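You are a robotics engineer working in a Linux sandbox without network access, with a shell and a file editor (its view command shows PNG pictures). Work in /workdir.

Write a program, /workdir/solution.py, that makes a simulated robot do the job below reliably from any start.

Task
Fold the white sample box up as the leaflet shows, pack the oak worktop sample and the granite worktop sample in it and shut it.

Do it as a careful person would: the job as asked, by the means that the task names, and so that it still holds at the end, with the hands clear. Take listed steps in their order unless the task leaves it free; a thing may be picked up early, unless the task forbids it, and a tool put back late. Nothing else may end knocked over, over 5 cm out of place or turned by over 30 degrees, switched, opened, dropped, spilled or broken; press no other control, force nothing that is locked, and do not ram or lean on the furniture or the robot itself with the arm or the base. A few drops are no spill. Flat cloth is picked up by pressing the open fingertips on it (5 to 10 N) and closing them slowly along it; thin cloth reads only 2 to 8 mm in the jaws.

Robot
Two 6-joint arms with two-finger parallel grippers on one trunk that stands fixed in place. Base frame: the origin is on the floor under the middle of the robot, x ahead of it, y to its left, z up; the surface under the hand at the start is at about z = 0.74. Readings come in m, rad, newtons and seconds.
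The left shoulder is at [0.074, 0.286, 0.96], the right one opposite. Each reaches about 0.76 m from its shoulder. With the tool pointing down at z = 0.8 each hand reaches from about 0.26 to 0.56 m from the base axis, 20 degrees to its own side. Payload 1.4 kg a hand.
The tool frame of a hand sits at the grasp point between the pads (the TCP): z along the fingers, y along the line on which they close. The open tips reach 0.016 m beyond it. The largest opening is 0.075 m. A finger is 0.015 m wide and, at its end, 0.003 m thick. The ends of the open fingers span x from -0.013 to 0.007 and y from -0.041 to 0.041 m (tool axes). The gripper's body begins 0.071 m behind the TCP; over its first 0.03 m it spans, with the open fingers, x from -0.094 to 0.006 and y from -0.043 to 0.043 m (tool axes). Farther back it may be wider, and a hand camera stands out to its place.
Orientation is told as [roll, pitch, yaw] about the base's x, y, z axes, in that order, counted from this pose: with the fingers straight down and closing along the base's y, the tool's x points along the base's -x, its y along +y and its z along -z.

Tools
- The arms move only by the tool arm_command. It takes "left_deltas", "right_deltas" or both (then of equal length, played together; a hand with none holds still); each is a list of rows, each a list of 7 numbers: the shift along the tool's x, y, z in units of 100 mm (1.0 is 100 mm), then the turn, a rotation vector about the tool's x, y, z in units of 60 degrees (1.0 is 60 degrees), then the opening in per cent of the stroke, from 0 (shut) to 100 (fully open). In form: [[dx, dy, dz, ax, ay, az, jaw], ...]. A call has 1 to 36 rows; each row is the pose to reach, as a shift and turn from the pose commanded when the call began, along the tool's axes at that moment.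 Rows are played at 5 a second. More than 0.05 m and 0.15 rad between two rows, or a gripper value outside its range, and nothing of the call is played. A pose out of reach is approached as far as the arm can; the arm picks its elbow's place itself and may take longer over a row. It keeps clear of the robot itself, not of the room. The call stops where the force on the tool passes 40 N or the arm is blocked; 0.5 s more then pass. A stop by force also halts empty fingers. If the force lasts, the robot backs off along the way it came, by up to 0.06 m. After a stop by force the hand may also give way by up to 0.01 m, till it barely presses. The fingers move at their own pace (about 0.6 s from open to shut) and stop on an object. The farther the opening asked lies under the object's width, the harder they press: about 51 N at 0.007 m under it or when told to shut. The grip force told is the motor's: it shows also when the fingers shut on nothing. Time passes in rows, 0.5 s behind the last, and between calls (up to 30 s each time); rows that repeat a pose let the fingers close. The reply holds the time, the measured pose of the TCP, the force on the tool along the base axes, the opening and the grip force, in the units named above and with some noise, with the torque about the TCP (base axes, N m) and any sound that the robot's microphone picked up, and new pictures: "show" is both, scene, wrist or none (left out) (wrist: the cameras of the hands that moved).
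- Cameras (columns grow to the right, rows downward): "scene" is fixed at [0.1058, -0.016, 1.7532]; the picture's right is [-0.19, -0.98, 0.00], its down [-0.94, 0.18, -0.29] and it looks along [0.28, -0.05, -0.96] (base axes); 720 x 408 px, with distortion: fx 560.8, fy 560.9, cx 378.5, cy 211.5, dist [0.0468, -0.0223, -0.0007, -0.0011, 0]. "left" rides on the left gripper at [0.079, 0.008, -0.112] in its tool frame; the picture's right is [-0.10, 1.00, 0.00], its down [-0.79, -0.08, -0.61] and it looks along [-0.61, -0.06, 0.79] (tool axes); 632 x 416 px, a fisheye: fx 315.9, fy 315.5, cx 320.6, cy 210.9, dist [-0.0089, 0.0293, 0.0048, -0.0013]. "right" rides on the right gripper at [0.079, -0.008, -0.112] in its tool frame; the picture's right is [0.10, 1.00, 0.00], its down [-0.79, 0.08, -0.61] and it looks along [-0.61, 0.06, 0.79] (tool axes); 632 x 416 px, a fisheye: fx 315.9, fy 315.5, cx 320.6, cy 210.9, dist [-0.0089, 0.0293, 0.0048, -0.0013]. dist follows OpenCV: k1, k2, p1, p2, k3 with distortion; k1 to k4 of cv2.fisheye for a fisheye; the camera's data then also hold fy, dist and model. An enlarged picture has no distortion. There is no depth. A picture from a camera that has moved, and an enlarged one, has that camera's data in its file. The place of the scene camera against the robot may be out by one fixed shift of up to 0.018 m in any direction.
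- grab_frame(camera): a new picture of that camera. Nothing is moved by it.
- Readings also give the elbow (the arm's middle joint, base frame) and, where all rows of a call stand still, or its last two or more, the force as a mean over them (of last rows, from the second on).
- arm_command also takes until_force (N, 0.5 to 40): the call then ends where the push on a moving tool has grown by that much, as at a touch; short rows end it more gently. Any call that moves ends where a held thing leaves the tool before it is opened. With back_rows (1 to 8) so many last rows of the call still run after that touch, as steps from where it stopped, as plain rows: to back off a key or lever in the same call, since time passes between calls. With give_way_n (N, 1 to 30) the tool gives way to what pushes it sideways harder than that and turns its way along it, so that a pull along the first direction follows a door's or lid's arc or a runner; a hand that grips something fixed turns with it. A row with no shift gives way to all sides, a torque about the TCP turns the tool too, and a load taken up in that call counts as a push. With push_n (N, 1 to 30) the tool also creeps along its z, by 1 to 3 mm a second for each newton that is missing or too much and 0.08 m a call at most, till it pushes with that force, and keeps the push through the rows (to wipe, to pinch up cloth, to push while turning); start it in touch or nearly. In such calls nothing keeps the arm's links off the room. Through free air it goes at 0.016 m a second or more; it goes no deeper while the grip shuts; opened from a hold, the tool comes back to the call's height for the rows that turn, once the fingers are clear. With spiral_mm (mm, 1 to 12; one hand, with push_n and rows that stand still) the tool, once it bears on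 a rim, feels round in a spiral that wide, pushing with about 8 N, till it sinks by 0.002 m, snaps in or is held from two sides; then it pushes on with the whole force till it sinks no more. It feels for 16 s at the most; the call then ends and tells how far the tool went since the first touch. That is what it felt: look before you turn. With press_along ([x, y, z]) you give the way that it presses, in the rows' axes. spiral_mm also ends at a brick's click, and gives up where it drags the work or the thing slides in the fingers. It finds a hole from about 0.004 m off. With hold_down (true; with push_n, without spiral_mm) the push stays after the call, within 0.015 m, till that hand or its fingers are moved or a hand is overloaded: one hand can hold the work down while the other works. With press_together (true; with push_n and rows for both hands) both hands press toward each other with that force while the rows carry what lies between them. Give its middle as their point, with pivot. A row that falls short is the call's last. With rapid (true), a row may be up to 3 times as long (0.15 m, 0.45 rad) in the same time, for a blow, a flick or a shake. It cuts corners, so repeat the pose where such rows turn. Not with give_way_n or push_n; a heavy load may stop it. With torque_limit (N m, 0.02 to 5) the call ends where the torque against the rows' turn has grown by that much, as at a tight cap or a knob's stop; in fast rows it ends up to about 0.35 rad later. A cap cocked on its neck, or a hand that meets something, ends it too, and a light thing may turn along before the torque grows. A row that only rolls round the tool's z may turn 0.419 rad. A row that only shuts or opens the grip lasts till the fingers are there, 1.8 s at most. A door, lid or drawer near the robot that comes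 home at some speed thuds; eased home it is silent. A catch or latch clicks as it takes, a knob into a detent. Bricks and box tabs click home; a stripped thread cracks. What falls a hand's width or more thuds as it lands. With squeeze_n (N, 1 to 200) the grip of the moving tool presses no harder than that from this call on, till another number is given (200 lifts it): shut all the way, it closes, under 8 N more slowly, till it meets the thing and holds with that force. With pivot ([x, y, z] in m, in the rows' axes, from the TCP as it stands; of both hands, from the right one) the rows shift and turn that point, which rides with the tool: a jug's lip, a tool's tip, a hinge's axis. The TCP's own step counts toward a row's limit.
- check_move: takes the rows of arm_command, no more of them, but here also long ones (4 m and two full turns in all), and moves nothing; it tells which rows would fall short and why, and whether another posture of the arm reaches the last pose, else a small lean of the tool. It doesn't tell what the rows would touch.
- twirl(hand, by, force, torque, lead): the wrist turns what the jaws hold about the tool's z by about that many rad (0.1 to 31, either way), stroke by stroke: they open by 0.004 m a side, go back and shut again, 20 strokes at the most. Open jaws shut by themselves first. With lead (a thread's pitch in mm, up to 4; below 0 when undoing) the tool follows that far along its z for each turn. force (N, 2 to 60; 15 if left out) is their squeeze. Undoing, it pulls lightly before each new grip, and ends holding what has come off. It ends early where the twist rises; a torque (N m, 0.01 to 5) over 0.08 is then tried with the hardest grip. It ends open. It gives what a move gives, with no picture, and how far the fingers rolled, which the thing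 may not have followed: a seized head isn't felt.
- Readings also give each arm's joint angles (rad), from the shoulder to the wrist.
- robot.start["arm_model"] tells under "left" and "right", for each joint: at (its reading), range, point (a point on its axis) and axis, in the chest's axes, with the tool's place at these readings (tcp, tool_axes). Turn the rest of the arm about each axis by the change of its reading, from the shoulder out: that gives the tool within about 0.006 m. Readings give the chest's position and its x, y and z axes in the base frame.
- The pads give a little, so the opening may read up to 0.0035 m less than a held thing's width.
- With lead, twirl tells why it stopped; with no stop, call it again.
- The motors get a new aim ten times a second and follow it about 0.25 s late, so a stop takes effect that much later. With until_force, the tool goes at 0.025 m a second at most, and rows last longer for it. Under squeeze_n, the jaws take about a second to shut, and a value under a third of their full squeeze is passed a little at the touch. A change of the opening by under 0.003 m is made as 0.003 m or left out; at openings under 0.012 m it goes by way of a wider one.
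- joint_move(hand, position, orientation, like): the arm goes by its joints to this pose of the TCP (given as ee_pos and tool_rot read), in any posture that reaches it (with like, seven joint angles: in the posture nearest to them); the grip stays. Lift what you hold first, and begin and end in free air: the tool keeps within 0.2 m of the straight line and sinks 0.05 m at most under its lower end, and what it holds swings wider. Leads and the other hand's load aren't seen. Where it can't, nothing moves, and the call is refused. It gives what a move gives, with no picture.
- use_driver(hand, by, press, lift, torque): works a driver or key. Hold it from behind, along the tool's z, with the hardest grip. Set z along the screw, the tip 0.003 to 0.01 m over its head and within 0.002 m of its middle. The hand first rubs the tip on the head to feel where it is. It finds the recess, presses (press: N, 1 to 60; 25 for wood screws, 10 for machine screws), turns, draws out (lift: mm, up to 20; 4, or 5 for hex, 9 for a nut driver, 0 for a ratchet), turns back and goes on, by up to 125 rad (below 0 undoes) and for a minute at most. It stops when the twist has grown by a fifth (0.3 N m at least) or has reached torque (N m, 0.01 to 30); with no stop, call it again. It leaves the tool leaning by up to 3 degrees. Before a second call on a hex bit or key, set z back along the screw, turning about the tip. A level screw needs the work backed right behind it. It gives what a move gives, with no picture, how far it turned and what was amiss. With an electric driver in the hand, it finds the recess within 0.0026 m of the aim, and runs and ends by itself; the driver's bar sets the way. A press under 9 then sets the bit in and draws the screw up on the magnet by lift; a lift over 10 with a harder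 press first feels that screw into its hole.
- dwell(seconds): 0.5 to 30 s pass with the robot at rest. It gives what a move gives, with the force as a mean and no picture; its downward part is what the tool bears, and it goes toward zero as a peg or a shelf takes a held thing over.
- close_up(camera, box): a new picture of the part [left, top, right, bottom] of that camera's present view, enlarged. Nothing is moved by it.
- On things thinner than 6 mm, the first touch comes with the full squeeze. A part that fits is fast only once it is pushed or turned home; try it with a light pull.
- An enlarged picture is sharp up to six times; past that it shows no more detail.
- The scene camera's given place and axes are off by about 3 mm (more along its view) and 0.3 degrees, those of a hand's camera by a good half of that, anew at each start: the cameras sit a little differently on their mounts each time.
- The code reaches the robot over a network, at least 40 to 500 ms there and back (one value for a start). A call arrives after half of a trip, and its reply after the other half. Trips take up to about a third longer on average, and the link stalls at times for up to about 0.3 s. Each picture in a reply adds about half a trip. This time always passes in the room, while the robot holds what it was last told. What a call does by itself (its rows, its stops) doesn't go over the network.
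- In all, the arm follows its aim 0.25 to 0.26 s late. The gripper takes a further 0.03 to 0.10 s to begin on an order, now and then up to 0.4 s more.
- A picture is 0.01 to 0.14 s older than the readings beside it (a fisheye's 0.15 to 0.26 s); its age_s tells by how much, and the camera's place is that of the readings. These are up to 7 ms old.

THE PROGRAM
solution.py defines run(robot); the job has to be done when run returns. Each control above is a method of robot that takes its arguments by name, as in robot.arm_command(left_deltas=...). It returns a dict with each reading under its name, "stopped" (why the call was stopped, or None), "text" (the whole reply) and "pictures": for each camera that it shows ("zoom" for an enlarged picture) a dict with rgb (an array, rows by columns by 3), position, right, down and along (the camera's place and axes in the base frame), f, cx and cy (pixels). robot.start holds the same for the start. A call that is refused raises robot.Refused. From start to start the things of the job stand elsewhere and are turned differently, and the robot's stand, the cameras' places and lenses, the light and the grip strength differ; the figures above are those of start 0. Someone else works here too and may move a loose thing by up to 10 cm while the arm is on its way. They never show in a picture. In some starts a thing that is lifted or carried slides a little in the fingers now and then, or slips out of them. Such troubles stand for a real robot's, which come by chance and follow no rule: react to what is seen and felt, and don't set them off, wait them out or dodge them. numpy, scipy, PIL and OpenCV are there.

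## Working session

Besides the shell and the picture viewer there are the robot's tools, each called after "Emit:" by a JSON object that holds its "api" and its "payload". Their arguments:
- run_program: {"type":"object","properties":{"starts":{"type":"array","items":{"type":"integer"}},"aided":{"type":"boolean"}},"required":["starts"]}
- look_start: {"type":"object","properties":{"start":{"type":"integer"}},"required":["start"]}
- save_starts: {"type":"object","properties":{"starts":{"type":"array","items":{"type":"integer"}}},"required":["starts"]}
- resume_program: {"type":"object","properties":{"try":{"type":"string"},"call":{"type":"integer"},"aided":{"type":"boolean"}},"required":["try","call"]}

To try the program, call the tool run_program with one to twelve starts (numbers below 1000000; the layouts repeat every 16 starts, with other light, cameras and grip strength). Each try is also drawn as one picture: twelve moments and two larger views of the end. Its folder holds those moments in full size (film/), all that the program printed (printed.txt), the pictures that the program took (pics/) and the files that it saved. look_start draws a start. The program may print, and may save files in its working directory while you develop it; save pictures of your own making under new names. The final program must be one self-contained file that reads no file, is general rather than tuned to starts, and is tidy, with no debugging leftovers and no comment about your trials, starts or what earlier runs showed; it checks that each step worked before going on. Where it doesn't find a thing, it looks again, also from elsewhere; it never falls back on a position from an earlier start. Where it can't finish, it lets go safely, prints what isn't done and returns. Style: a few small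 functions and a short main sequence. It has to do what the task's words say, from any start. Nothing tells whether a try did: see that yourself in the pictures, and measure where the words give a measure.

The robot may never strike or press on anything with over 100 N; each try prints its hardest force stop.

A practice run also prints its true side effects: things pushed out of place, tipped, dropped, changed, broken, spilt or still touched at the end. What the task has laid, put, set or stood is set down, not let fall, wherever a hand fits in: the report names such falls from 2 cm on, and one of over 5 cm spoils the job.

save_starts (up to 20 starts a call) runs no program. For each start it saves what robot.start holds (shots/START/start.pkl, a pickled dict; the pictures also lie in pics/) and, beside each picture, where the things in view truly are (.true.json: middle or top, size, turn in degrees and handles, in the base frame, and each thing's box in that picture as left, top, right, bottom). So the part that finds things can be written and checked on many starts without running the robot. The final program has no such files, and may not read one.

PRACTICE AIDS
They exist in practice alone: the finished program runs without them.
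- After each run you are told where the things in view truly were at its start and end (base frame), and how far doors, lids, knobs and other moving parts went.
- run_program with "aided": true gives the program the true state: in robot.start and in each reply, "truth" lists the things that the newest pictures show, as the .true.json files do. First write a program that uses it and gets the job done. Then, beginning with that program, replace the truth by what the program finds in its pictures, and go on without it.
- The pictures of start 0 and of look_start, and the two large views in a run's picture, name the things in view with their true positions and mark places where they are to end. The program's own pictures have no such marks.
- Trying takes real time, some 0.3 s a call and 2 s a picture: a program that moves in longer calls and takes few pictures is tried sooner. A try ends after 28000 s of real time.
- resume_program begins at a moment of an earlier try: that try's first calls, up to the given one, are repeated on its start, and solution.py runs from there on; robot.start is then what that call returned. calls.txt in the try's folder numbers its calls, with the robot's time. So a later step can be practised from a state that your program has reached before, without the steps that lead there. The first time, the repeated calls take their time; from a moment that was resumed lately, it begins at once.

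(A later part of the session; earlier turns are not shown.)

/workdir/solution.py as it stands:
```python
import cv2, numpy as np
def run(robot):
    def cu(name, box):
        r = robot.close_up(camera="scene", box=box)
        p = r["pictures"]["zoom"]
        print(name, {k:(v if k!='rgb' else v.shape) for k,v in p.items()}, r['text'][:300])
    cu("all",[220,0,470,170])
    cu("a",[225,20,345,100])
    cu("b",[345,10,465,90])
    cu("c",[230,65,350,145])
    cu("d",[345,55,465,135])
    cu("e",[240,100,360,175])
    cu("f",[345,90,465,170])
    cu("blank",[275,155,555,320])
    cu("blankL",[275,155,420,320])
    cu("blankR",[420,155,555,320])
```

Emit:
{"api": "run_program", "payload": {"starts": [3], "aided": true}}

```text
start 3: the program ran to its end; ended at 2 s after 10 calls; force stops 0; side effects: none; picture: runs/002_start3/film.png
truly, at the start (base frame, m): white sample box middle [0.449, -0.16, 0.741], turned -8.0 degrees; oak worktop sample middle [0.5, 0.295, 0.75], turned 128.0 degrees; white sample box inside top [0.45, -0.159, 0.743], turned -8.0 degrees; granite worktop sample middle [0.479, -0.438, 0.75], turned 162.0 degrees; white sample box inner wall middle [0.426, -0.315, 0.741], turned to 0.0 degrees (shut 90.0, open 0.0); white sample box left front ear middle [0.325, -0.245, 0.741], turned to -0.0 degrees (shut 90.0, open 0.0); short pine block middle [0.55, 0.68, 0.91], turned -5.0 degrees; white sample box wall top middle [0.431, -0.288, 0.741], turned to -0.0 degrees (shut 90.0, open 0.0); white sample box front wall middle [0.435, -0.26, 0.741], turned to -0.0 degrees (shut 90.0, open 0.0); white sample box lid flap middle [0.492, 0.125, 0.741], turned to 0.0 degrees (shut 90.0, open 0.0); white sample box left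 lid wing middle [0.379, 0.053, 0.741], turned to 0.0 degrees (shut 90.0, open 0.0); white sample box left side middle [0.339, -0.144, 0.741], turned to 0.0 degrees (shut 90.0, open 0.0)
truly, at the end (base frame, m): white sample box middle [0.449, -0.16, 0.741], turned -8.0 degrees; oak worktop sample middle [0.5, 0.295, 0.75], turned 128.0 degrees; white sample box inside top [0.45, -0.159, 0.743], turned -8.0 degrees; granite worktop sample middle [0.479, -0.438, 0.75], turned 162.0 degrees; white sample box inner wall middle [0.426, -0.315, 0.741], turned to 0.0 degrees (shut 90.0, open 0.0); white sample box left front ear middle [0.325, -0.245, 0.741], turned to -0.0 degrees (shut 90.0, open 0.0); short pine block middle [0.55, 0.68, 0.91], turned -5.0 degrees; white sample box wall top middle [0.431, -0.288, 0.741], turned to -0.0 degrees (shut 90.0, open 0.0); white sample box front wall middle [0.435, -0.26, 0.741], turned to -0.0 degrees (shut 90.0, open 0.0); white sample box lid flap middle [0.492, 0.125, 0.741], turned to 0.0 degrees (shut 90.0, open 0.0); white sample box left lid wing middle [0.379, 0.053, 0.741], turned to 0.0 degrees (shut 90.0, open 0.0); white sample box left side middle [0.339, -0.144, 0.741], turned to 0.0 degrees (shut 90.0, open 0.0)
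truly, parts that move: white sample box inner wall turns from 90 (shut) to 0 (open) degrees: 0 at the start, 0 to 0 on the way, 0 at the end; white sample box left front ear turns from 90 (shut) to 0 (open) degrees: -0 at the start, -0 to -0 on the way, -0 at the end; white sample box wall top turns from 90 (shut) to 0 (open) degrees: -0 at the start, -0 to -0 on the way, -0 at the end; white sample box front wall turns from 90 (shut) to 0 (open) degrees: -0 at the start, -0 to -0 on the way, -0 at the end; white sample box lid flap turns from 90 (shut) to 0 (open) degrees: 0 at the start, 0 to 0 on the way, 0 at the end; white sample box left lid wing turns from 90 (shut) to 0 (open) degrees: 0 at the start, 0 to 0 on the way, 0 at the end; white sample box left side turns from 90 (shut) to 0 (open) degrees: 0 at the start, 0 to 0 on the way, 0 at the end
, cx and cy of its own
b {'position': array([ 0.0481, -0.0139,  1.7695]), 'right': array([-0.0178, -0.9998,  0.    ]), 'down': array([-0.9135,  0.0163, -0.4066]), 'along': array([ 0.4065, -0.0072, -0.9136]), 'f': 2916.6, 'cx': 222.6, 'cy': 1041.0, 'age_s': 0.03, 'rgb': (411, 720, 3)} 5.20 times; it has an f, cx and cy of its own
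c {'position': array([ 0.0481, -0.0139,  1.7695]), 'right': array([-0.0178, -0.9998,  0.    ]), 'down': array([-0.9135,  0.0163, -0.4066]), 'along': array([ 0.4065, -0.0072, -0.9136]), 'f': 2892.4, 'cx': 814.1, 'cy': 752.6, 'age_s': 0.036, 'rgb': (411, 720, 3)} 5.16 times; it has an f, cx and cy of its own
d {'position': array([ 0.0481, -0.0139,  1.7695]), 'right': array([-0.0178, -0.9998,  0.    ]), 'down': array([-0.9135,  0.0163, -0.4066]), 'along': array([ 0.4065, -0.0072, -0.9136]), 'f': 2904.5, 'cx': 222.7, 'cy': 806.8, 'age_s': 0.042, 'rgb': (411, 720, 3)} 5.18 times; it has an f, cx and cy of its own
e {'position': array([ 0.0481, -0.0139,  1.7695]), 'right': array([-0.0178, -0.9998,  0.    ]), 'down': array([-0.9135,  0.0163, -0.4066]), 'along': array([ 0.4065, -0.0072, -0.9136]), 'f': 3081.4, 'cx': 789.6, 'cy': 610.9, 'age_s': 0.048, 'rgb': (411, 720, 3)} 5.49 times; it has an f, cx and cy of its own
f {'position': array([ 0.0481, -0.0139,  1.7695]), 'right': array([-0.0178, -0.9998,  0.    ]), 'down': array([-0.9135,  0.0163, -0.4066]), 'along': array([ 0.4065, -0.0072, -0.9136]), 'f': 2895.4, 'cx': 223.3, 'cy': 625.4, 'age_s': 0.021, 'rgb': (411, 720, 3)} 5.16 times; it has an f, cx and cy of its own
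blank {'position': array([ 0.0481, -0.0139,  1.7695]), 'right': array([-0.0178, -0.9998,  0.    ]), 'down': array([-0.9135,  0.0163, -0.4066]), 'along': array([ 0.4065, -0.0072, -0.9136]), 'f': 1400.4, 'cx': 269.2, 'cy': 140.9, 'age_s': 0.027, 'rgb': (411, 720, 3)} 2.50 times; it has an f, cx and cy of its own
blankL {'position': array([ 0.0481, -0.0139,  1.7695]), 'right': array([-0.0178, -0.9998,  0.    ]), 'down': array([-0.9135,  0.0163, -0.4066]), 'along': array([ 0.4065, -0.0072, -0.9136]), 'f': 1400.4, 'cx': 437.0, 'cy': 140.9, 'age_s': 0.033, 'rgb': (411, 720, 3)} 2.50 times; it has an f, cx and cy of its own
blankR {'position': array([ 0.0481, -0.0139,  1.7695]), 'right': array([-0.0178, -0.9998,  0.    ]), 'down': array([-0.9135,  0.0163, -0.4066]), 'along': array([ 0.4065, -0.0072, -0.9136]), 'f': 1400.4, 'cx': 88.5, 'cy': 140.9, 'age_s': 0.039, 'rgb': (411, 720, 3)} 2.50 times; it has an f, cx and cy of its own
```

```bash
cd /workdir; ls -R runs/002_start3; cat runs/002_start3/calls.txt; python3 -c "
import cv2,glob,numpy as np
f=sorted(glob.glob('runs/002_start3/pics/*zoom*.png'));print(f)
I=[cv2.imread(x) for x in f]
cv2.imwrite('/tmp/a.png',np.vstack([np.hstack(I[1:3]),np.hstack(I[3:5]),np.hstack(I[5:7])]))
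"
```

```text
runs/002_start3:
calls.txt
film
film.png
pics
printed.txt
solution.py

runs/002_start3/film:
00_0s.png
01_0s.png
02_0s.png
03_0s.png
04_0s.png
05_0s.png
06_2s.png
07_2s.png
08_2s.png
09_2s.png
10_2s.png
11_2s.png

runs/002_start3/pics:
000_left.json
000_left.png
000_right.json
000_right.png
000_scene.json
000_scene.png
001_zoom.json
001_zoom.png
002_zoom.json
002_zoom.png
003_zoom.json
003_zoom.png
004_zoom.json
004_zoom.png
005_zoom.json
005_zoom.png
006_zoom.json
006_zoom.png
007_zoom.json
007_zoom.png
008_zoom.json
008_zoom.png
009_zoom.json
009_zoom.png
010_zoom.json
010_zoom.png
1 0.1 s close_up
2 0.3 s close_up
3 0.6 s close_up
4 0.8 s close_up
5 1.1 s close_up
6 1.3 s close_up
7 1.5 s close_up
8 1.8 s close_up
9 2.0 s close_up
10 2.3 s close_up
['runs/002_start3/pics/001_zoom.png', 'runs/002_start3/pics/002_zoom.png', 'runs/002_start3/pics/003_zoom.png', 'runs/002_start3/pics/004_zoom.png', 'runs/002_start3/pics/005_zoom.png', 'runs/002_start3/pics/006_zoom.png', 'runs/002_start3/pics/007_zoom.png', 'runs/002_start3/pics/008_zoom.png', 'runs/002_start3/pics/009_zoom.png', 'runs/002_start3/pics/010_zoom.png']
```

View /tmp/a.png

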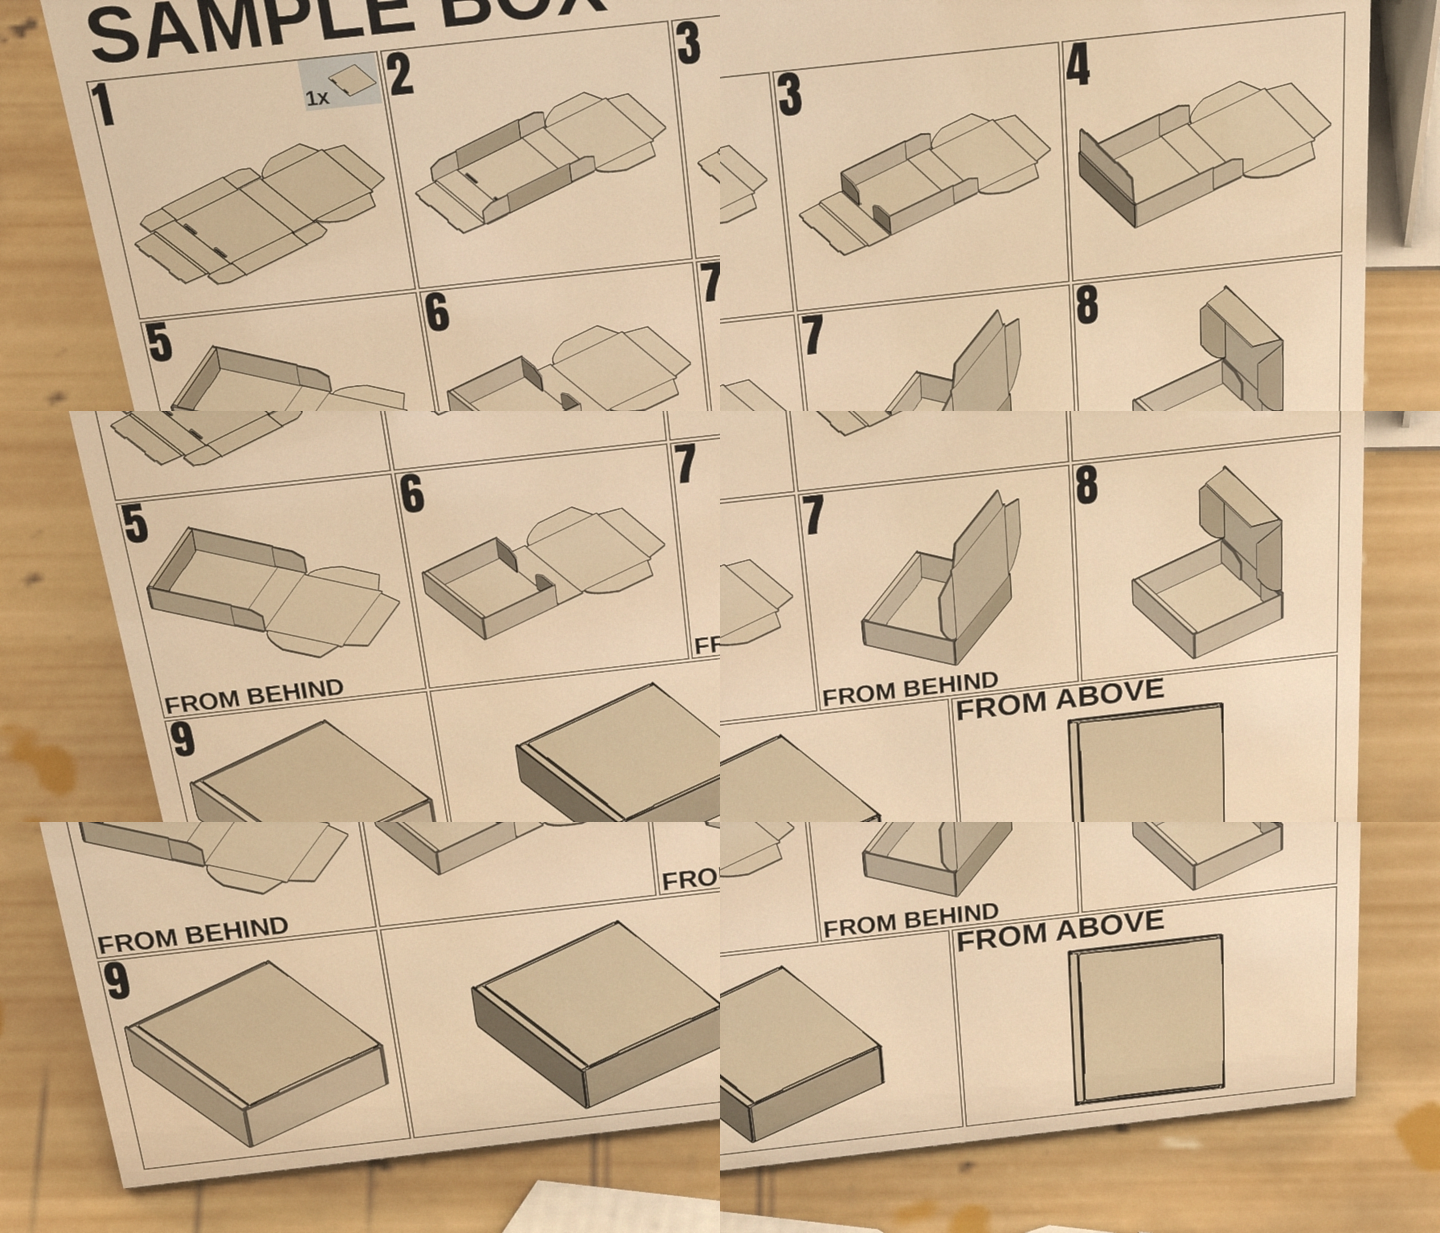

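```bash
cd /workdir; python3 -c "
import cv2,glob,numpy as np,json
p='runs/002_start3/pics/008_zoom'
I=cv2.imread(p+'.png');c=json.load(open(p+'.json'))
yaw=np.radians(-8.3);C=np.array([0.449,-0.16,0.743])
ex=np.array([np.cos(yaw),np.sin(yaw),0]);ey=np.array([-np.sin(yaw),np.cos(yaw),0])
s=3000
v,u=np.mgrid[0:960,0:1650]
P=C+((0.16-v/s)[...,None])*ex+((0.34-u/s)[...,None])*ey-np.array(c['position'])
z=P@c['along'];x=P@c['right']/z*c['f']+c['cx'];y=P@c['down']/z*c['f']+c['cy']
O=cv2.remap(I,x.astype('f4'),y.astype('f4'),cv2.INTER_CUBIC)
cv2.imwrite('/tmp/a.png',O)
"
python3 - <<'E'
import json,numpy as np,collections
D=collections.defaultdict(list)
for s in range(16):
    T={}
    for c in ['scene','left','right']:
        for t in json.load(open(f'/workdir/shots/{s}/pics/000_{c}.true.json'))['things']: T[t['name']]=t
    b=T['white sample box'];C=np.array(b['centre']);
    # refine yaw
    best=None
    for n,t in T.items():
        if 'pivot' in t and n.split('box ')[-1] in('lid flap','lid','inner wall','wall top','front wall','back wall'):
            d=np.array(t['centre'])-C
            if best is None or np.linalg.norm(d)>np.linalg.norm(best[0]): best=(d,n)
    d=best[0]; 
    if 'lid' not in best[1] and 'back' not in best[1]: d=-d
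    yaw=np.arctan2(d[1],d[0])-np.pi/2
    R=np.array([[np.cos(yaw),-np.sin(yaw),0],[np.sin(yaw),np.cos(yaw),0],[0,0,1]])
    for n,t in T.items():
        if 'pivot' in t:
            D[n].append(np.r_[R.T@(np.array(t['centre'])-C),R.T@(np.array(t['pivot'])-C),R.T@np.array(t['axis']),R.T@(np.array(t['handles'][0])-C) if 'handles' in t else np.zeros(3)])
np.set_printoptions(precision=4,suppress=True,linewidth=200)
for n in sorted(D): print(f'{n[17:]:18s}',len(D[n]),np.mean(D[n],0))
E
```

```text
back wall          10 [ 0.      0.1014  0.     -0.0001  0.0767  0.      1.     -0.0003  0.      0.      0.      0.    ]
front wall         15 [-0.0001 -0.1013  0.     -0.0002 -0.0764  0.     -1.0011  0.0008  0.      0.      0.      0.    ]
inner wall         15 [-0.0001 -0.1565  0.     -0.0002 -0.1323  0.     -1.0009  0.0004  0.     -0.0001 -0.1726  0.    ]
left back ear      9 [-0.1109  0.1009  0.     -0.1117  0.0734  0.      0.9999 -0.0003  0.     -0.1011  0.1217  0.    ]
left front ear     15 [-0.111  -0.1025  0.     -0.1119 -0.0731  0.     -1.0012  0.0009  0.     -0.1012 -0.1253  0.    ]
left lid wing      12 [-0.1007  0.2005  0.     -0.0821  0.1974  0.      0.0003  1.0006  0.     -0.1151  0.2118  0.    ]
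left side          11 [-0.1111  0.      0.     -0.0863 -0.0001  0.      0.001   1.0008  0.      0.      0.      0.    ]
lid                10 [ 0.      0.1973  0.      0.      0.1257  0.      0.9999 -0.0004  0.      0.      0.      0.    ]
lid flap           16 [ 0.      0.2888  0.      0.0001  0.2687  0.      1.0009 -0.0007  0.      0.      0.3017  0.    ]
right back ear     9 [0.1111 0.1009 0.     0.1118 0.0732 0.     0.9999 0.0002 0.     0.1068 0.1217 0.    ]
right front ear    3 [ 0.1109 -0.1026  0.      0.1118 -0.0734  0.     -0.9992  0.0002  0.      0.107  -0.1249  0.    ]
right lid wing     10 [ 0.1006  0.2006  0.      0.0821  0.1974  0.     -0.0004 -0.9999  0.      0.1149  0.2118  0.    ]
right side         5 [ 0.1113  0.0003  0.      0.0864  0.      0.     -0.0012 -0.9997  0.      0.      0.      0.    ]
wall top           15 [-0.0001 -0.1291  0.     -0.     -0.1255  0.     -1.0009  0.0006  0.      0.      0.      0.    ]
```

View /tmp/a.png

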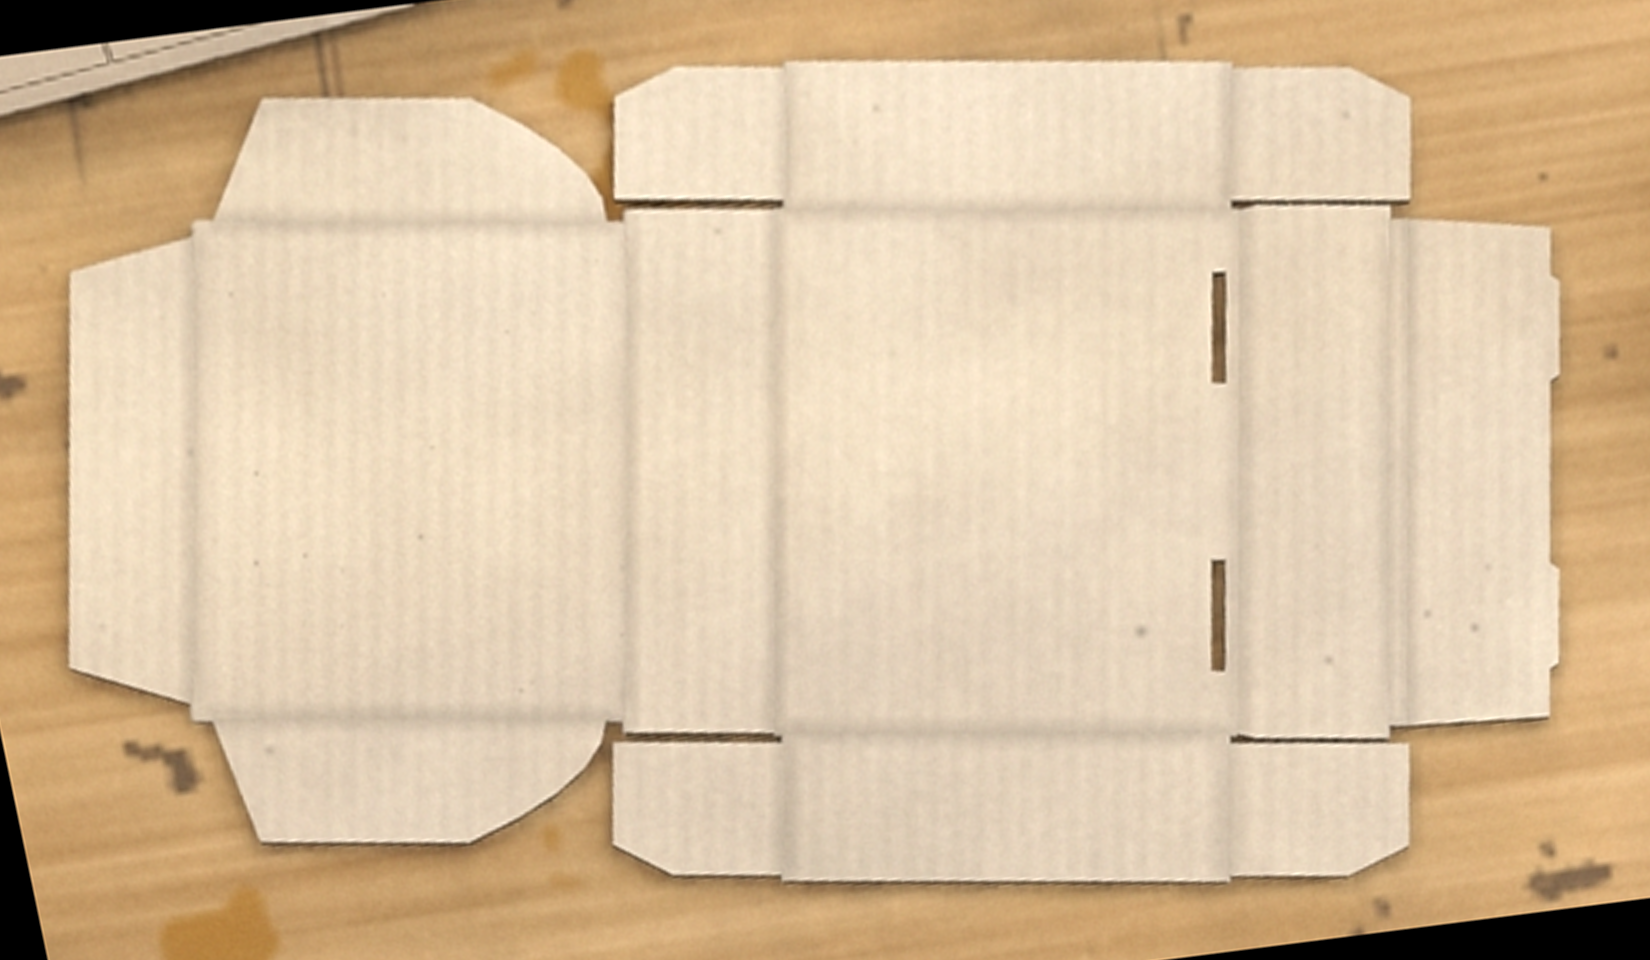

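```bash
mkdir -p /workdir/dev; cd /workdir/dev; cat > base.py <<'E'
import cv2, numpy as np, pickle
from scipy.spatial.transform import Rotation as Rot, Slerp
np.set_printoptions(precision=4, suppress=True, linewidth=200)
DOWN = np.diag([-1.0, 1.0, -1.0])
def rpy2R(r): return Rot.from_euler('xyz', r).as_matrix() @ DOWN
def R2rpy(R): return Rot.from_matrix(R @ DOWN).as_euler('xyz')
def rv(v): return Rot.from_rotvec(v).as_matrix()
def logR(R): return Rot.from_matrix(R).as_rotvec()
class Rig:
    def __init__(s, robot, cmd=None):
        s.r = robot; s.last = robot.start; s.n = 0; s.log=[]
        s.cmd = cmd or {h: s.meas(h) + (100.0,) for h in ('left', 'right')}
    def meas(s, h): return np.array(s.last[h + '_ee_pos']), rpy2R(s.last[h + '_tool_rot'])
    def rec(s, r, kind):
        s.n += 1
        if 'left_ee_pos' in r: s.last = r
        s.log.append((kind, {k:v for k,v in r.items() if k!='pictures'}, dict(s.cmd)))
        return r
    def jmove(s, h, p, R, like=None):
        kw = {} if like is None else dict(like=list(like))
        r = s.r.joint_move(hand=h, position=[float(x) for x in p], orientation=[float(x) for x in R2rpy(R)], **kw)
        s.cmd[h] = (np.array(p, float), R, s.cmd[h][2])
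        return s.rec(r, 'jmove')
    def path(s, h, wps, step=0.03, astep=0.13):
        p0, R0, j0 = s.cmd[h]; out = []
        for w in wps:
            p, R, j = w[:3]
            p = p0 if p is None else np.array(p, float); R = R0 if R is None else R; j = j0 if j is None else j
            a = logR(R @ R0.T)
            n = int(max(1, np.ceil(np.linalg.norm(p - p0) / step - 1e-6), np.ceil(np.linalg.norm(a) / astep - 1e-6), w[3] if len(w) > 3 else 1))
            for i in range(1, n + 1): out.append((p0 + (p - p0) * i / n, rv(a * i / n) @ R0, j0 + (j - j0) * i / n))
            p0, R0, j0 = p, R, j
        return out
    def play(s, paths, show='none', **kw):
        n = max(len(v) for v in paths.values())
        paths = {h: v + [v[-1]] * (n - len(v)) for h, v in paths.items()}
        for i in range(0, n, 36):
            a = {}
            for h, v in paths.items():
                p0, R0, _ = s.cmd[h]
                a[h + '_deltas'] = [[*map(float, R0.T @ (p - p0) * 10), *map(float, logR(R0.T @ R) / (np.pi / 3)), float(j)] for p, R, j in v[i:i + 36]]
            r = s.r.arm_command(show=show if i + 36 >= n else 'none', **a, **kw)
            for h, v in paths.items(): s.cmd[h] = v[i:i + 36][-1]
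            s.rec(r, 'arm')
            if r['stopped']: print('STOPPED', r['stopped']); break
        return r
    def go(s, h, p=None, R=None, j=None, step=0.03, n=1, **kw):
        return s.play({h: s.path(h, [(p, R, j, n)], step)}, **kw)
    def rep(s, h, tag=''):
        p, R = s.meas(h); pc, Rc, _ = s.cmd[h]
        print(f"[{s.n}] {tag} {h} t={s.last['time_s']:.1f} p={p} err_mm={np.round((p-pc)*1e3,1)} rot_deg={np.round(np.degrees(logR(R@Rc.T)),1)} F={s.last[h+'_force']} open={s.last[h+'_opening']}")
    def zoom(s, P, half=0.12, cam='scene'):
        c = s.r.start['pictures']['scene'] if not hasattr(s,'sc') else s.sc
        d = np.array(P) - c['position']; z = d @ c['along']
        u, v = d @ c['right'] / z * c['f'] + c['cx'], d @ c['down'] / z * c['f'] + c['cy']
        w = half / z * c['f']
        return s.rec(s.r.close_up(camera='scene', box=[int(max(0,u - w * 1.75)), int(max(0,v - w)), int(min(719,u + w * 1.75)), int(min(407,v + w))]), 'zoom')
    def save(s): pickle.dump(s.log, open('log.pkl', 'wb'))
E
cat > e1.py <<'E'
def run(robot):
    g = Rig(robot)
    g.rep('left'); g.rep('right')
    r=g.jmove('right', [0.36,-0.2,0.9], DOWN); g.rep('right'); print(r['text']); print(list(r))
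    for d in ([0.03,0,0],[0.01,0,0],[-0.01,0,0],[-0.03,0,0],[0,0.03,0],[0,0.005,0],[0,-0.005,0],[0,-0.03,0],[0,0,0.03],[0,0,0.005],[0,0,-0.005],[0,0,-0.03]):
        r=g.go('right', g.cmd['right'][0]+d); g.rep('right',str(d))
    print(r['text'])
    r=g.rec(robot.dwell(seconds=2),'dwell'); g.rep('right','dwell')
    # show the gripper to the scene camera
    sc=robot.start['pictures']['scene']
    P=np.array([0.6,-0.3,1.15])
    for i,(rpy,j) in enumerate([([0,-1.97,0],100),([0,-1.97,0],0),(None,0),(None,100)]):
        R=rpy2R(rpy) if rpy else rpy2R([0,-1.97,0])@rv([0,0,np.pi/2])
        try:
            g.jmove('right',P,R); g.go('right',j=j,n=2); g.rep('right'); print(g.last['right_joint angles'])
            g.zoom(P-R[:,2]*0.05,0.08)
        except robot.Refused as e: print('refused',e)
    g.save()
E
cat base.py e1.py > ../solution.py
```

```text
(no output)
```

Emit:
{"api": "run_program", "payload": {"starts": [8]}}

```text
start 8: the program ran to its end; ended at 25 s after 26 calls; force stops 0; side effects: none; picture: runs/003_start8/film.png
truly, at the start (base frame, m): white sample box middle [0.435, -0.031, 0.741], turned 4.0 degrees; oak worktop sample middle [0.518, 0.355, 0.75], turned 154.0 degrees; white sample box inside top [0.435, -0.03, 0.743], turned 4.0 degrees; granite worktop sample middle [0.533, -0.407, 0.75], turned 36.0 degrees; white sample box left lid wing middle [0.321, 0.162, 0.741], turned to 0.0 degrees (shut 90.0, open 0.0); white sample box left front ear middle [0.331, -0.141, 0.741], turned to -0.0 degrees (shut 90.0, open 0.0); white sample box lid middle [0.421, 0.165, 0.741], turned to 0.0 degrees (shut 90.0, open 0.0); white sample box lid flap middle [0.415, 0.257, 0.741], turned to 0.0 degrees (shut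 90.0, open 0.0); white sample box inner wall middle [0.446, -0.188, 0.741], turned to 0.0 degrees (shut 90.0, open 0.0); white sample box wall top middle [0.444, -0.16, 0.741], turned to -0.0 degrees (shut 90.0, open 0.0); white sample box left back ear middle [0.317, 0.061, 0.741], turned to 0.0 degrees (shut 90.0, open 0.0); white sample box back wall middle [0.428, 0.07, 0.741], turned to -0.0 degrees (shut 90.0, open 0.0); white sample box front wall middle [0.442, -0.132, 0.741], turned to -0.0 degrees (shut 90.0, open 0.0); white sample box left side middle [0.324, -0.039, 0.741], turned to 0.0 degrees (shut 90.0, open 0.0); white sample box right lid wing middle [0.521, 0.176, 0.741], turned to 0.0 degrees (shut 90.0, open 0.0); white sample box right back ear middle [0.539, 0.077, 0.741], turned to 0.0 degrees (shut 90.0, open 0.0)
truly, at the end (base frame, m): white sample box middle [0.435, -0.031, 0.741], turned 4.0 degrees; oak worktop sample middle [0.518, 0.355, 0.75], turned 154.0 degrees; white sample box inside top [0.435, -0.03, 0.743], turned 4.0 degrees; granite worktop sample middle [0.533, -0.407, 0.75], turned 36.0 degrees; white sample box left lid wing middle [0.321, 0.162, 0.741], turned to 0.0 degrees (shut 90.0, open 0.0); white sample box lid middle [0.421, 0.165, 0.741], turned to 0.0 degrees (shut 90.0, open 0.0); white sample box lid flap middle [0.415, 0.257, 0.741], turned to 0.0 degrees (shut 90.0, open 0.0); white sample box left back ear middle [0.317, 0.061, 0.741], turned to 0.0 degrees (shut 90.0, open 0.0); white sample box back wall middle [0.428, 0.07, 0.741], turned to -0.0 degrees (shut 90.0, open 0.0); white sample box right lid wing middle [0.521, 0.176, 0.741], turned to 0.0 degrees (shut 90.0, open 0.0); white sample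 box right back ear middle [0.539, 0.077, 0.741], turned to 0.0 degrees (shut 90.0, open 0.0); white sample box left side middle [0.324, -0.039, 0.741], turned to 0.0 degrees (shut 90.0, open 0.0); white sample box right side middle [0.546, -0.024, 0.741], turned to 0.0 degrees (shut 90.0, open 0.0); white sample box left front ear middle [0.331, -0.141, 0.741], turned to -0.0 degrees (shut 90.0, open 0.0); white sample box front wall middle [0.442, -0.132, 0.741], turned to -0.0 degrees (shut 90.0, open 0.0); leaflet middle [0.683, -0.026, 0.873], turned -88.0 degrees
truly, parts that move: white sample box left lid wing turns from 90 (shut) to 0 (open) degrees: 0 at the start, 0 to 0 on the way, 0 at the end; white sample box left front ear turns from 90 (shut) to 0 (open) degrees: -0 at the start, -0 to -0 on the way, -0 at the end; white sample box lid turns from 90 (shut) to 0 (open) degrees: 0 at the start, 0 to 0 on the way, 0 at the end; white sample box lid flap turns from 90 (shut) to 0 (open) degrees: 0 at the start, 0 to 0 on the way, 0 at the end; white sample box inner wall turns from 90 (shut) to 0 (open) degrees: 0 at the start, 0 to 0 on the way, 0 at the end; white sample box wall top turns from 90 (shut) to 0 (open) degrees: -0 at the start, -0 to -0 on the way, -0 at the end; white sample box left back ear turns from 90 (shut) to 0 (open) degrees: 0 at the start, 0 to 0 on the way, 0 at the end; white sample box back wall turns from 90 (shut) to 0 (open) degrees: -0 at the start, -0 to -0 on the way, -0 at the end
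p=[ 0.3592 -0.1656  0.9005] err_mm=[-0.8 -0.6  0.5] rot_deg=[ 0.5 -0.1 -0.1] F=[-3.2, -1.9, -1.1] open=0.075
[8] [0, -0.005, 0] right t=6.9 p=[ 0.36   -0.1674  0.9005] err_mm=[0.  2.6 0.5] rot_deg=[ 0.5 -0.1 -0.2] F=[-0.5, 0.2, 0.2] open=0.075
[9] [0, -0.03, 0] right t=7.8 p=[ 0.3591 -0.1979  0.8974] err_mm=[-0.9  2.1 -2.6] rot_deg=[ 0.2  0.7 -0.4] F=[4.3, 1.4, 0.8] open=0.075
[10] [0, 0, 0.03] right t=8.6 p=[ 0.3577 -0.1985  0.9249] err_mm=[-2.3  1.5 -5.1] rot_deg=[ 0.1  0.8 -0.3] F=[-0.2, 0.2, -1.2] open=0.075
[11] [0, 0, 0.005] right t=9.5 p=[ 0.3579 -0.1987  0.9294] err_mm=[-2.1  1.3 -5.6] rot_deg=[ 0.1  0.9 -0.3] F=[-0.8, 1.2, -2.3] open=0.075
[12] [0, 0, -0.005] right t=10.3 p=[ 0.3598 -0.1981  0.9287] err_mm=[-0.2  1.9 -1.3] rot_deg=[ 0.3  0.4 -0.3] F=[2.6, 1.5, 0.0] open=0.075
[13] [0, 0, -0.03] right t=11.2 p=[ 0.3615 -0.1976  0.9054] err_mm=[1.5 2.4 5.4] rot_deg=[ 0.6 -0.7 -0.3] F=[-0.4, 0.2, 1.3] open=0.075
time_s: 11.2
left_ee_pos: [0.3577, 0.1694, 0.9536]
left_tool_rot: [0.003, -0.005, 0.0]
left_force: [-0.8, 1.0, 0.1]
left_ft_torque: [0.01, -0.01, -0.02]
left_opening: 0.075
left_grasp_force: 0.0
left_joint angles: [0.368, 0.361, 0.0, 1.503, 1.276, 1.576, 0.368]
left_elbow: [0.166, 0.2589, 1.207]
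right_ee_pos: [0.3615, -0.1976, 0.9054]
right_tool_rot: [0.01, -0.013, -0.005]
right_force: [-0.4, 0.2, 1.3]
right_ft_torque: [0.01, 0.05, -0.04]
right_opening: 0.075
right_grasp_force: 0.0
right_joint angles: [0.284, 0.356, 0.0, 1.7, 1.072, 1.564, 0.291]
right_elbow: [0.168, -0.2679, 1.2069]
right joints allow a turn about the tool's z of: [1.745, -2.443]
chest position: [-0.0, -0.0, 0.96]
chest axes: [[1.0, 0.0, 0.0], [0.0, 1.0, 0.0], [0.0, 0.0, 1.0]]
[14] dwell right t=13.8 p=[ 0.3613 -0.1977  0.9053] err_mm=[1.3 2.3 5.3] rot_deg=[ 0.6 -0.6 -0.4] F=[0.1, 0.8, 1.0] open=0.075
[16]  right t=16.5 p=[ 0.6024 -0.2986  1.148 ] err_mm=[ 2.4  1.4 -2. ] rot_deg=[0.3 0.3 0.2] F=[2.3, 0.4, 0.7] open=0.075
[0.002, 0.237, 0.0, 2.072, -1.131, 1.571, 0.007]
[19]  right t=19.1 p=[ 0.602  -0.2988  1.1488] err_mm=[ 2.   1.2 -1.2] rot_deg=[0.3 0.1 0.3] F=[1.5, -0.1, 0.1] open=0.0
[0.002, 0.237, 0.0, 2.072, -1.136, 1.571, 0.005]
[22]  right t=21.8 p=[ 0.5987 -0.2987  1.1499] err_mm=[-1.3  1.3 -0.1] rot_deg=[-0.1  0.3 -0.1] F=[-2.6, 0.0, 0.3] open=0.0
[-0.11, 0.37, 0.0, 2.072, -1.267, 1.47, 1.611]
[25]  right t=24.4 p=[ 0.5983 -0.2989  1.1507] err_mm=[-1.7  1.1  0.7] rot_deg=[-0.1  0.  -0.1] F=[-1.9, 0.5, 0.9] open=0.075
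[-0.11, 0.372, 0.0, 2.072, -1.274, 1.47, 1.611]
```

```bash
cd /workdir; head -40 runs/003_start8/printed.txt | cut -c1-400; cat > dev/mont.py <<'E'
import sys,cv2,glob,numpy as np
# mont.py cols width files...
cols=int(sys.argv[1]);w=int(sys.argv[2]);fs=sys.argv[3:]
I=[]
for f in fs:
    im=cv2.imread(f);im=cv2.resize(im,(w,int(w*im.shape[0]/im.shape[1])),interpolation=cv2.INTER_AREA if w<im.shape[1] else cv2.INTER_CUBIC)
    cv2.putText(im,f.split('/')[-1][:-4],(4,16),0,0.55,(0,0,255),2);I.append(im)
h=max(i.shape[0] for i in I)
I=[np.pad(i,((0,h-i.shape[0]),(0,0),(0,0))) for i in I]
while len(I)%cols: I.append(np.zeros_like(I[0]))
cv2.imwrite('/tmp/a.png',np.vstack([np.hstack(I[i:i+cols]) for i in range(0,len(I),cols)]))
E
python3 dev/mont.py 2 720 runs/003_start8/pics/*zoom.png
```

```text
[0]  left t=0.0 p=[0.3576 0.1692 0.9536] err_mm=[0. 0. 0.] rot_deg=[0. 0. 0.] F=[-0.4, 0.1, 0.0] open=0.075
[0]  right t=0.0 p=[ 0.339  -0.2014  0.9528] err_mm=[0. 0. 0.] rot_deg=[0. 0. 0.] F=[-0.1, 0.3, -0.4] open=0.075
[1]  right t=0.9 p=[ 0.3604 -0.1972  0.9028] err_mm=[0.4 2.8 2.8] rot_deg=[ 0.4 -0.3 -0.2] F=[2.9, 1.4, 1.2] open=0.075
time_s: 0.9
left_ee_pos: [0.3577, 0.1694, 0.9536]
left_tool_rot: [0.003, -0.005, 0.002]
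left_force: [-0.3, -0.4, 1.1]
left_ft_torque: [0.03, 0.0, 0.01]
left_opening: 0.075
left_grasp_force: 0.0
left_joint angles: [0.368, 0.361, 0.0, 1.503, 1.276, 1.576, 0.368]
left_elbow: [0.166, 0.2589, 1.207]
right_ee_pos: [0.3604, -0.1972, 0.9028]
right_tool_rot: [0.007, -0.005, -0.004]
right_force: [2.9, 1.4, 1.2]
right_ft_torque: [0.06, 0.08, 0.01]
right_opening: 0.075
right_grasp_force: 0.0
right_joint angles: [0.286, 0.361, 0.0, 1.703, 1.07, 1.566, 0.291]
right_elbow: [0.169, -0.2681, 1.2071]
chest position: [-0.0, -0.0, 0.96]
chest axes: [[1.0, 0.0, 0.0], [0.0, 1.0, 0.0], [0.0, 0.0, 1.0]]
['stopped', 'text', 'time_s', 'left_ee_pos', 'left_tool_rot', 'left_force', 'left_ft_torque', 'left_opening', 'left_grasp_force', 'left_joint angles', 'left_elbow', 'right_ee_pos', 'right_tool_rot', 'right_force', 'right_ft_torque', 'right_opening', 'right_grasp_force', 'right_joint angles', 'right_elbow', 'chest position', 'chest axes', 'pictures']
[2] [0.03, 0, 0] right t=1.8 p=[ 0.3878 -0.1974  0.9009] err_mm=[-2.2  2.6  0.9] rot_deg=[ 0.4 -0.3 -0.3] F=[-6.7, -1.7, -0.4] open=0.075
[3] [0.01, 0, 0] right t=2.6 p=[ 0.3977 -0.1976  0.9013] err_mm=[-2.3  2.4  1.3] rot_deg=[ 0.4 -0.3 -0.3] F=[-5.4, 0.1, -1.8] open=0.075
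[4] [-0.01, 0, 0] right t=3.5 p=[ 0.3896 -0.1991  0.8954] err_mm=[-0.4  0.9 -4.6] rot_deg=[ 0.1  0.8 -0.2] F=[5.8, 2.0, -0.6] open=0.075
[5] [-0.03, 0, 0] right t=4.3 p=[ 0.3606 -0.2006  0.8988] err_mm=[ 0.6 -0.6 -1.2] rot_deg=[ 0.3  0.4 -0.1] F=[5.3, 0.8, 0.3] open=0.075
[6] [0, 0.03, 0] right t=5.2 p=[ 0.3583 -0.1706  0.9012] err_mm=[-1.7 -0.6  1.2] rot_deg=[ 0.5 -0.1  0. ] F=[-4.2, -1.6, -1.5] open=0.075
[7] [0, 0.005, 0] right t=6.0 p=[ 0.3592 -0.1656  0.9005] err_mm=[-0.8 -0.6  0.5] rot_deg=[ 0.5 -0.1 -0.1] F=[-3.2, -1.9, -1.1] open=0.075
[8] [0, -0.005, 0] right t=6.9 p=[ 0.36   -0.1674  0.9005] err_mm=[0.  2.6 0.5] rot_deg=[ 0.5 -0.1 -0.2] F=[-0.5, 0.2, 0.2] open=0.075
[9] [0, -0.03, 0] right t=7.8 p=[ 0.3591 -0.1979  0.8974] err_mm=[-0.9  2.1 -2.6] rot_deg=[ 0.2  0.7 -0.4] F=[4.3, 1.4, 0.8] open=0.075
[10] [0, 0, 0.03] right t=8.6 p=[ 0.3577 -0.1985  0.9249] err_mm=[-2.3  1.5 -5.1] rot_deg=[ 0.1  0.8 -0.3] F=[-0.2, 0.2, -1.2] open=0.075
[11] [0, 0, 0.005] right t=9.5 p=[ 0.3579 -0.1987  0.9294] err_mm=[-2.1  1.3 -5.6] rot_deg=[ 0.1  0.9 -0.3] F=[-0.8, 1.2, -2.3] open=0.075
[12] [0, 0, -0.005] right t=10.3 p=[ 0.3598 -0.1981  0.9287] err_mm=[-0.2  1.9 -1.3] rot_deg=[ 0.3  0.4 -0.3] F=[2.6, 1.5, 0.0] open=0.075
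[13] [0, 0, -0.03] right t=11.2 p=[ 0.3615 -0.1976  0.9054] err_mm=[1.5 2.4 5.4] rot_deg=[ 0.6 -0.7 -0.3] F=[-0.4, 0.2, 1.3] open=0.075
time_s: 11.2
left_ee_pos: [0.3577, 0.1694, 0.9536]
left_tool_rot: [0.003, -0.005, 0.0]
left_force: [-0.8, 1.0, 0.1]
left_ft_torque: [0.01, -0.01, -0.02]
```

View /tmp/a.png

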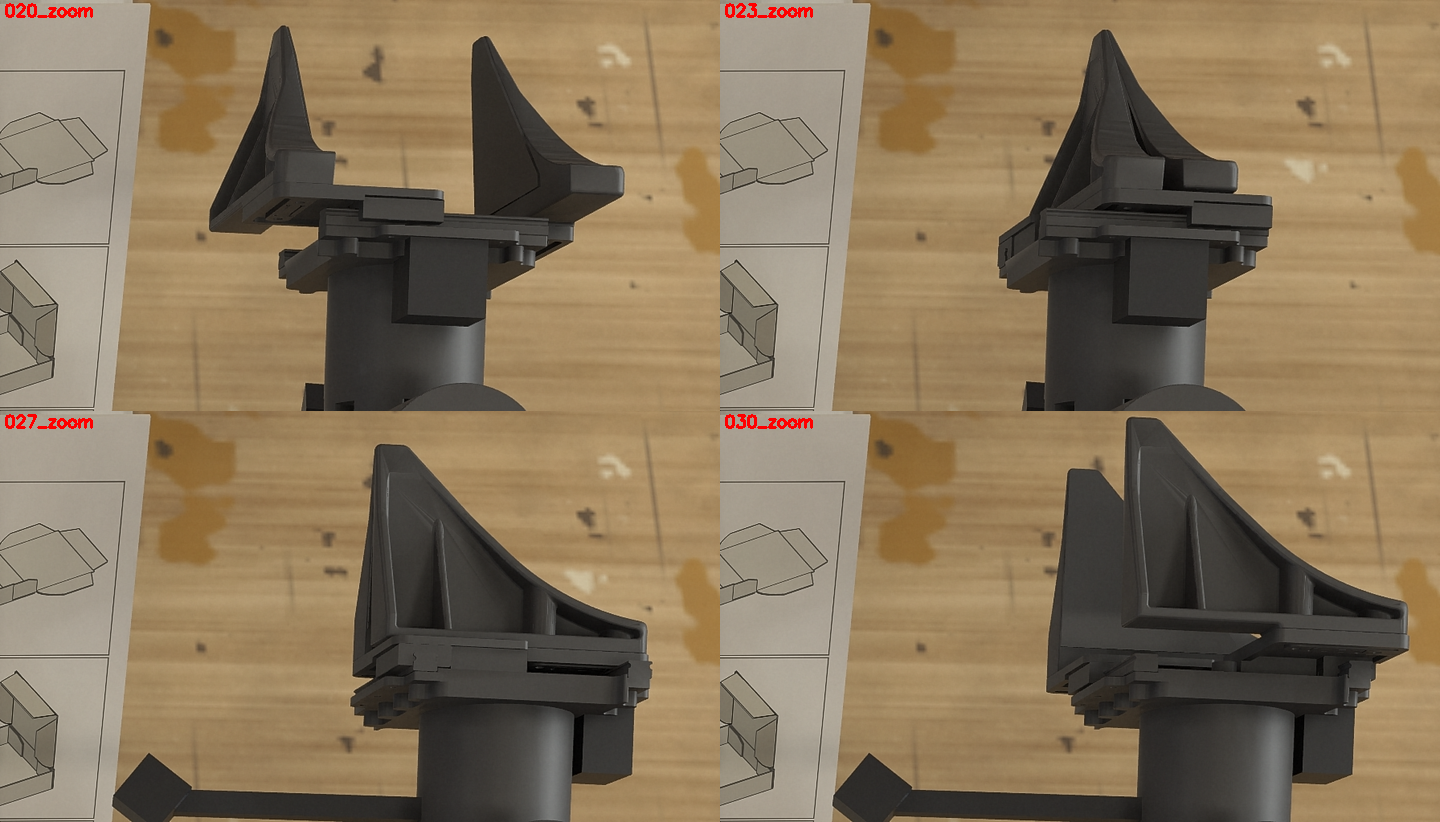

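```bash
cd /workdir/dev; cat > geo.py <<'E'
import numpy as np, cv2, json, pickle
from scipy.spatial.transform import Rotation as Rot
def project(c,P):
    d=np.asarray(P,float)-np.asarray(c['position'])
    x,y,z=d@np.asarray(c['right']),d@np.asarray(c['down']),d@np.asarray(c['along'])
    k=c.get('dist')
    if c.get('model')=='fisheye':
        r=np.hypot(x,y)+1e-12;t=np.arctan2(r,z);t2=t*t
        s=t*(1+t2*(k[0]+t2*(k[1]+t2*(k[2]+t2*k[3]))))/r
        a,b=x*s,y*s
    else:
        a,b=x/z,y/z
        if k is not None:
            r2=a*a+b*b;s=1+r2*(k[0]+r2*(k[1]+r2*k[4]))
            a,b=a*s+2*k[2]*a*b+k[3]*(r2+2*a*a),b*s+k[2]*(r2+2*b*b)+2*k[3]*a*b
    return np.stack([a*c['f']+c['cx'],b*c.get('fy',c['f'])+c['cy']],-1)
HALF=np.array([(0,-181),(31,-181),(34,-184),(63,-184),(66,-181),(81.5,-181),(83.5,-127.5),(88.5,-127.5),(88.5,-80),(90,-80),(90,-134),(124,-134),(134.5,-114),(134.5,-74.5),(136.5,-74.5),(136.5,74.5),(134.5,74.5),(134.5,112),(124,131),(90,131),(90,80),(87.5,80),(87.5,127.5),(83,127.5),(83,133.5),(90,134.5),(100,141),(110,154),(124,178),(124,249),(83,264),(83,271.5),(78,271.5),(66,312),(0,312)])/1000
OUT=np.vstack([HALF,(HALF*[-1,1])[::-1]])
def truth(s):
    T={}
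    for c in ['scene','left','right']:
        for t in json.load(open(f'/workdir/shots/{s}/pics/000_{c}.true.json'))['things']: T[t['name']]=t
    C=np.array(T['white sample box']['centre'])
    d=np.array(T['white sample box lid flap']['centre'])-C
    return C,np.arctan2(d[1],d[0])-np.pi/2,T
def dense(P,n=10):
    return np.vstack([np.linspace(a,b,n,endpoint=False) for a,b in zip(P,np.roll(P,-1,0))])
def draw(im,uv,col=(0,0,255),close=True):
    cv2.polylines(im,[np.round(uv*16).astype(np.int32)],close,col,1,cv2.LINE_AA,4)
def Rz(a): return Rot.from_euler('z',a).as_matrix()
E
python3 - <<'E'
from geo import *
ims=[]
for s in [0,2,8,13]:
    C,yaw,T=truth(s);st=pickle.load(open(f'/workdir/shots/{s}/start.pkl','rb'))
    P=np.c_[dense(OUT),np.full(len(OUT)*10,0.002)]@Rz(yaw).T+C
    row=[]
    for h in ['left','right']:
        c=st['pictures'][h];im=c['rgb'][...,::-1].copy();draw(im,project(c,P));row.append(im)
    ims.append(np.hstack(row))
cv2.imwrite('/tmp/a.png',np.vstack(ims))
E
```

```text
(no output)
```

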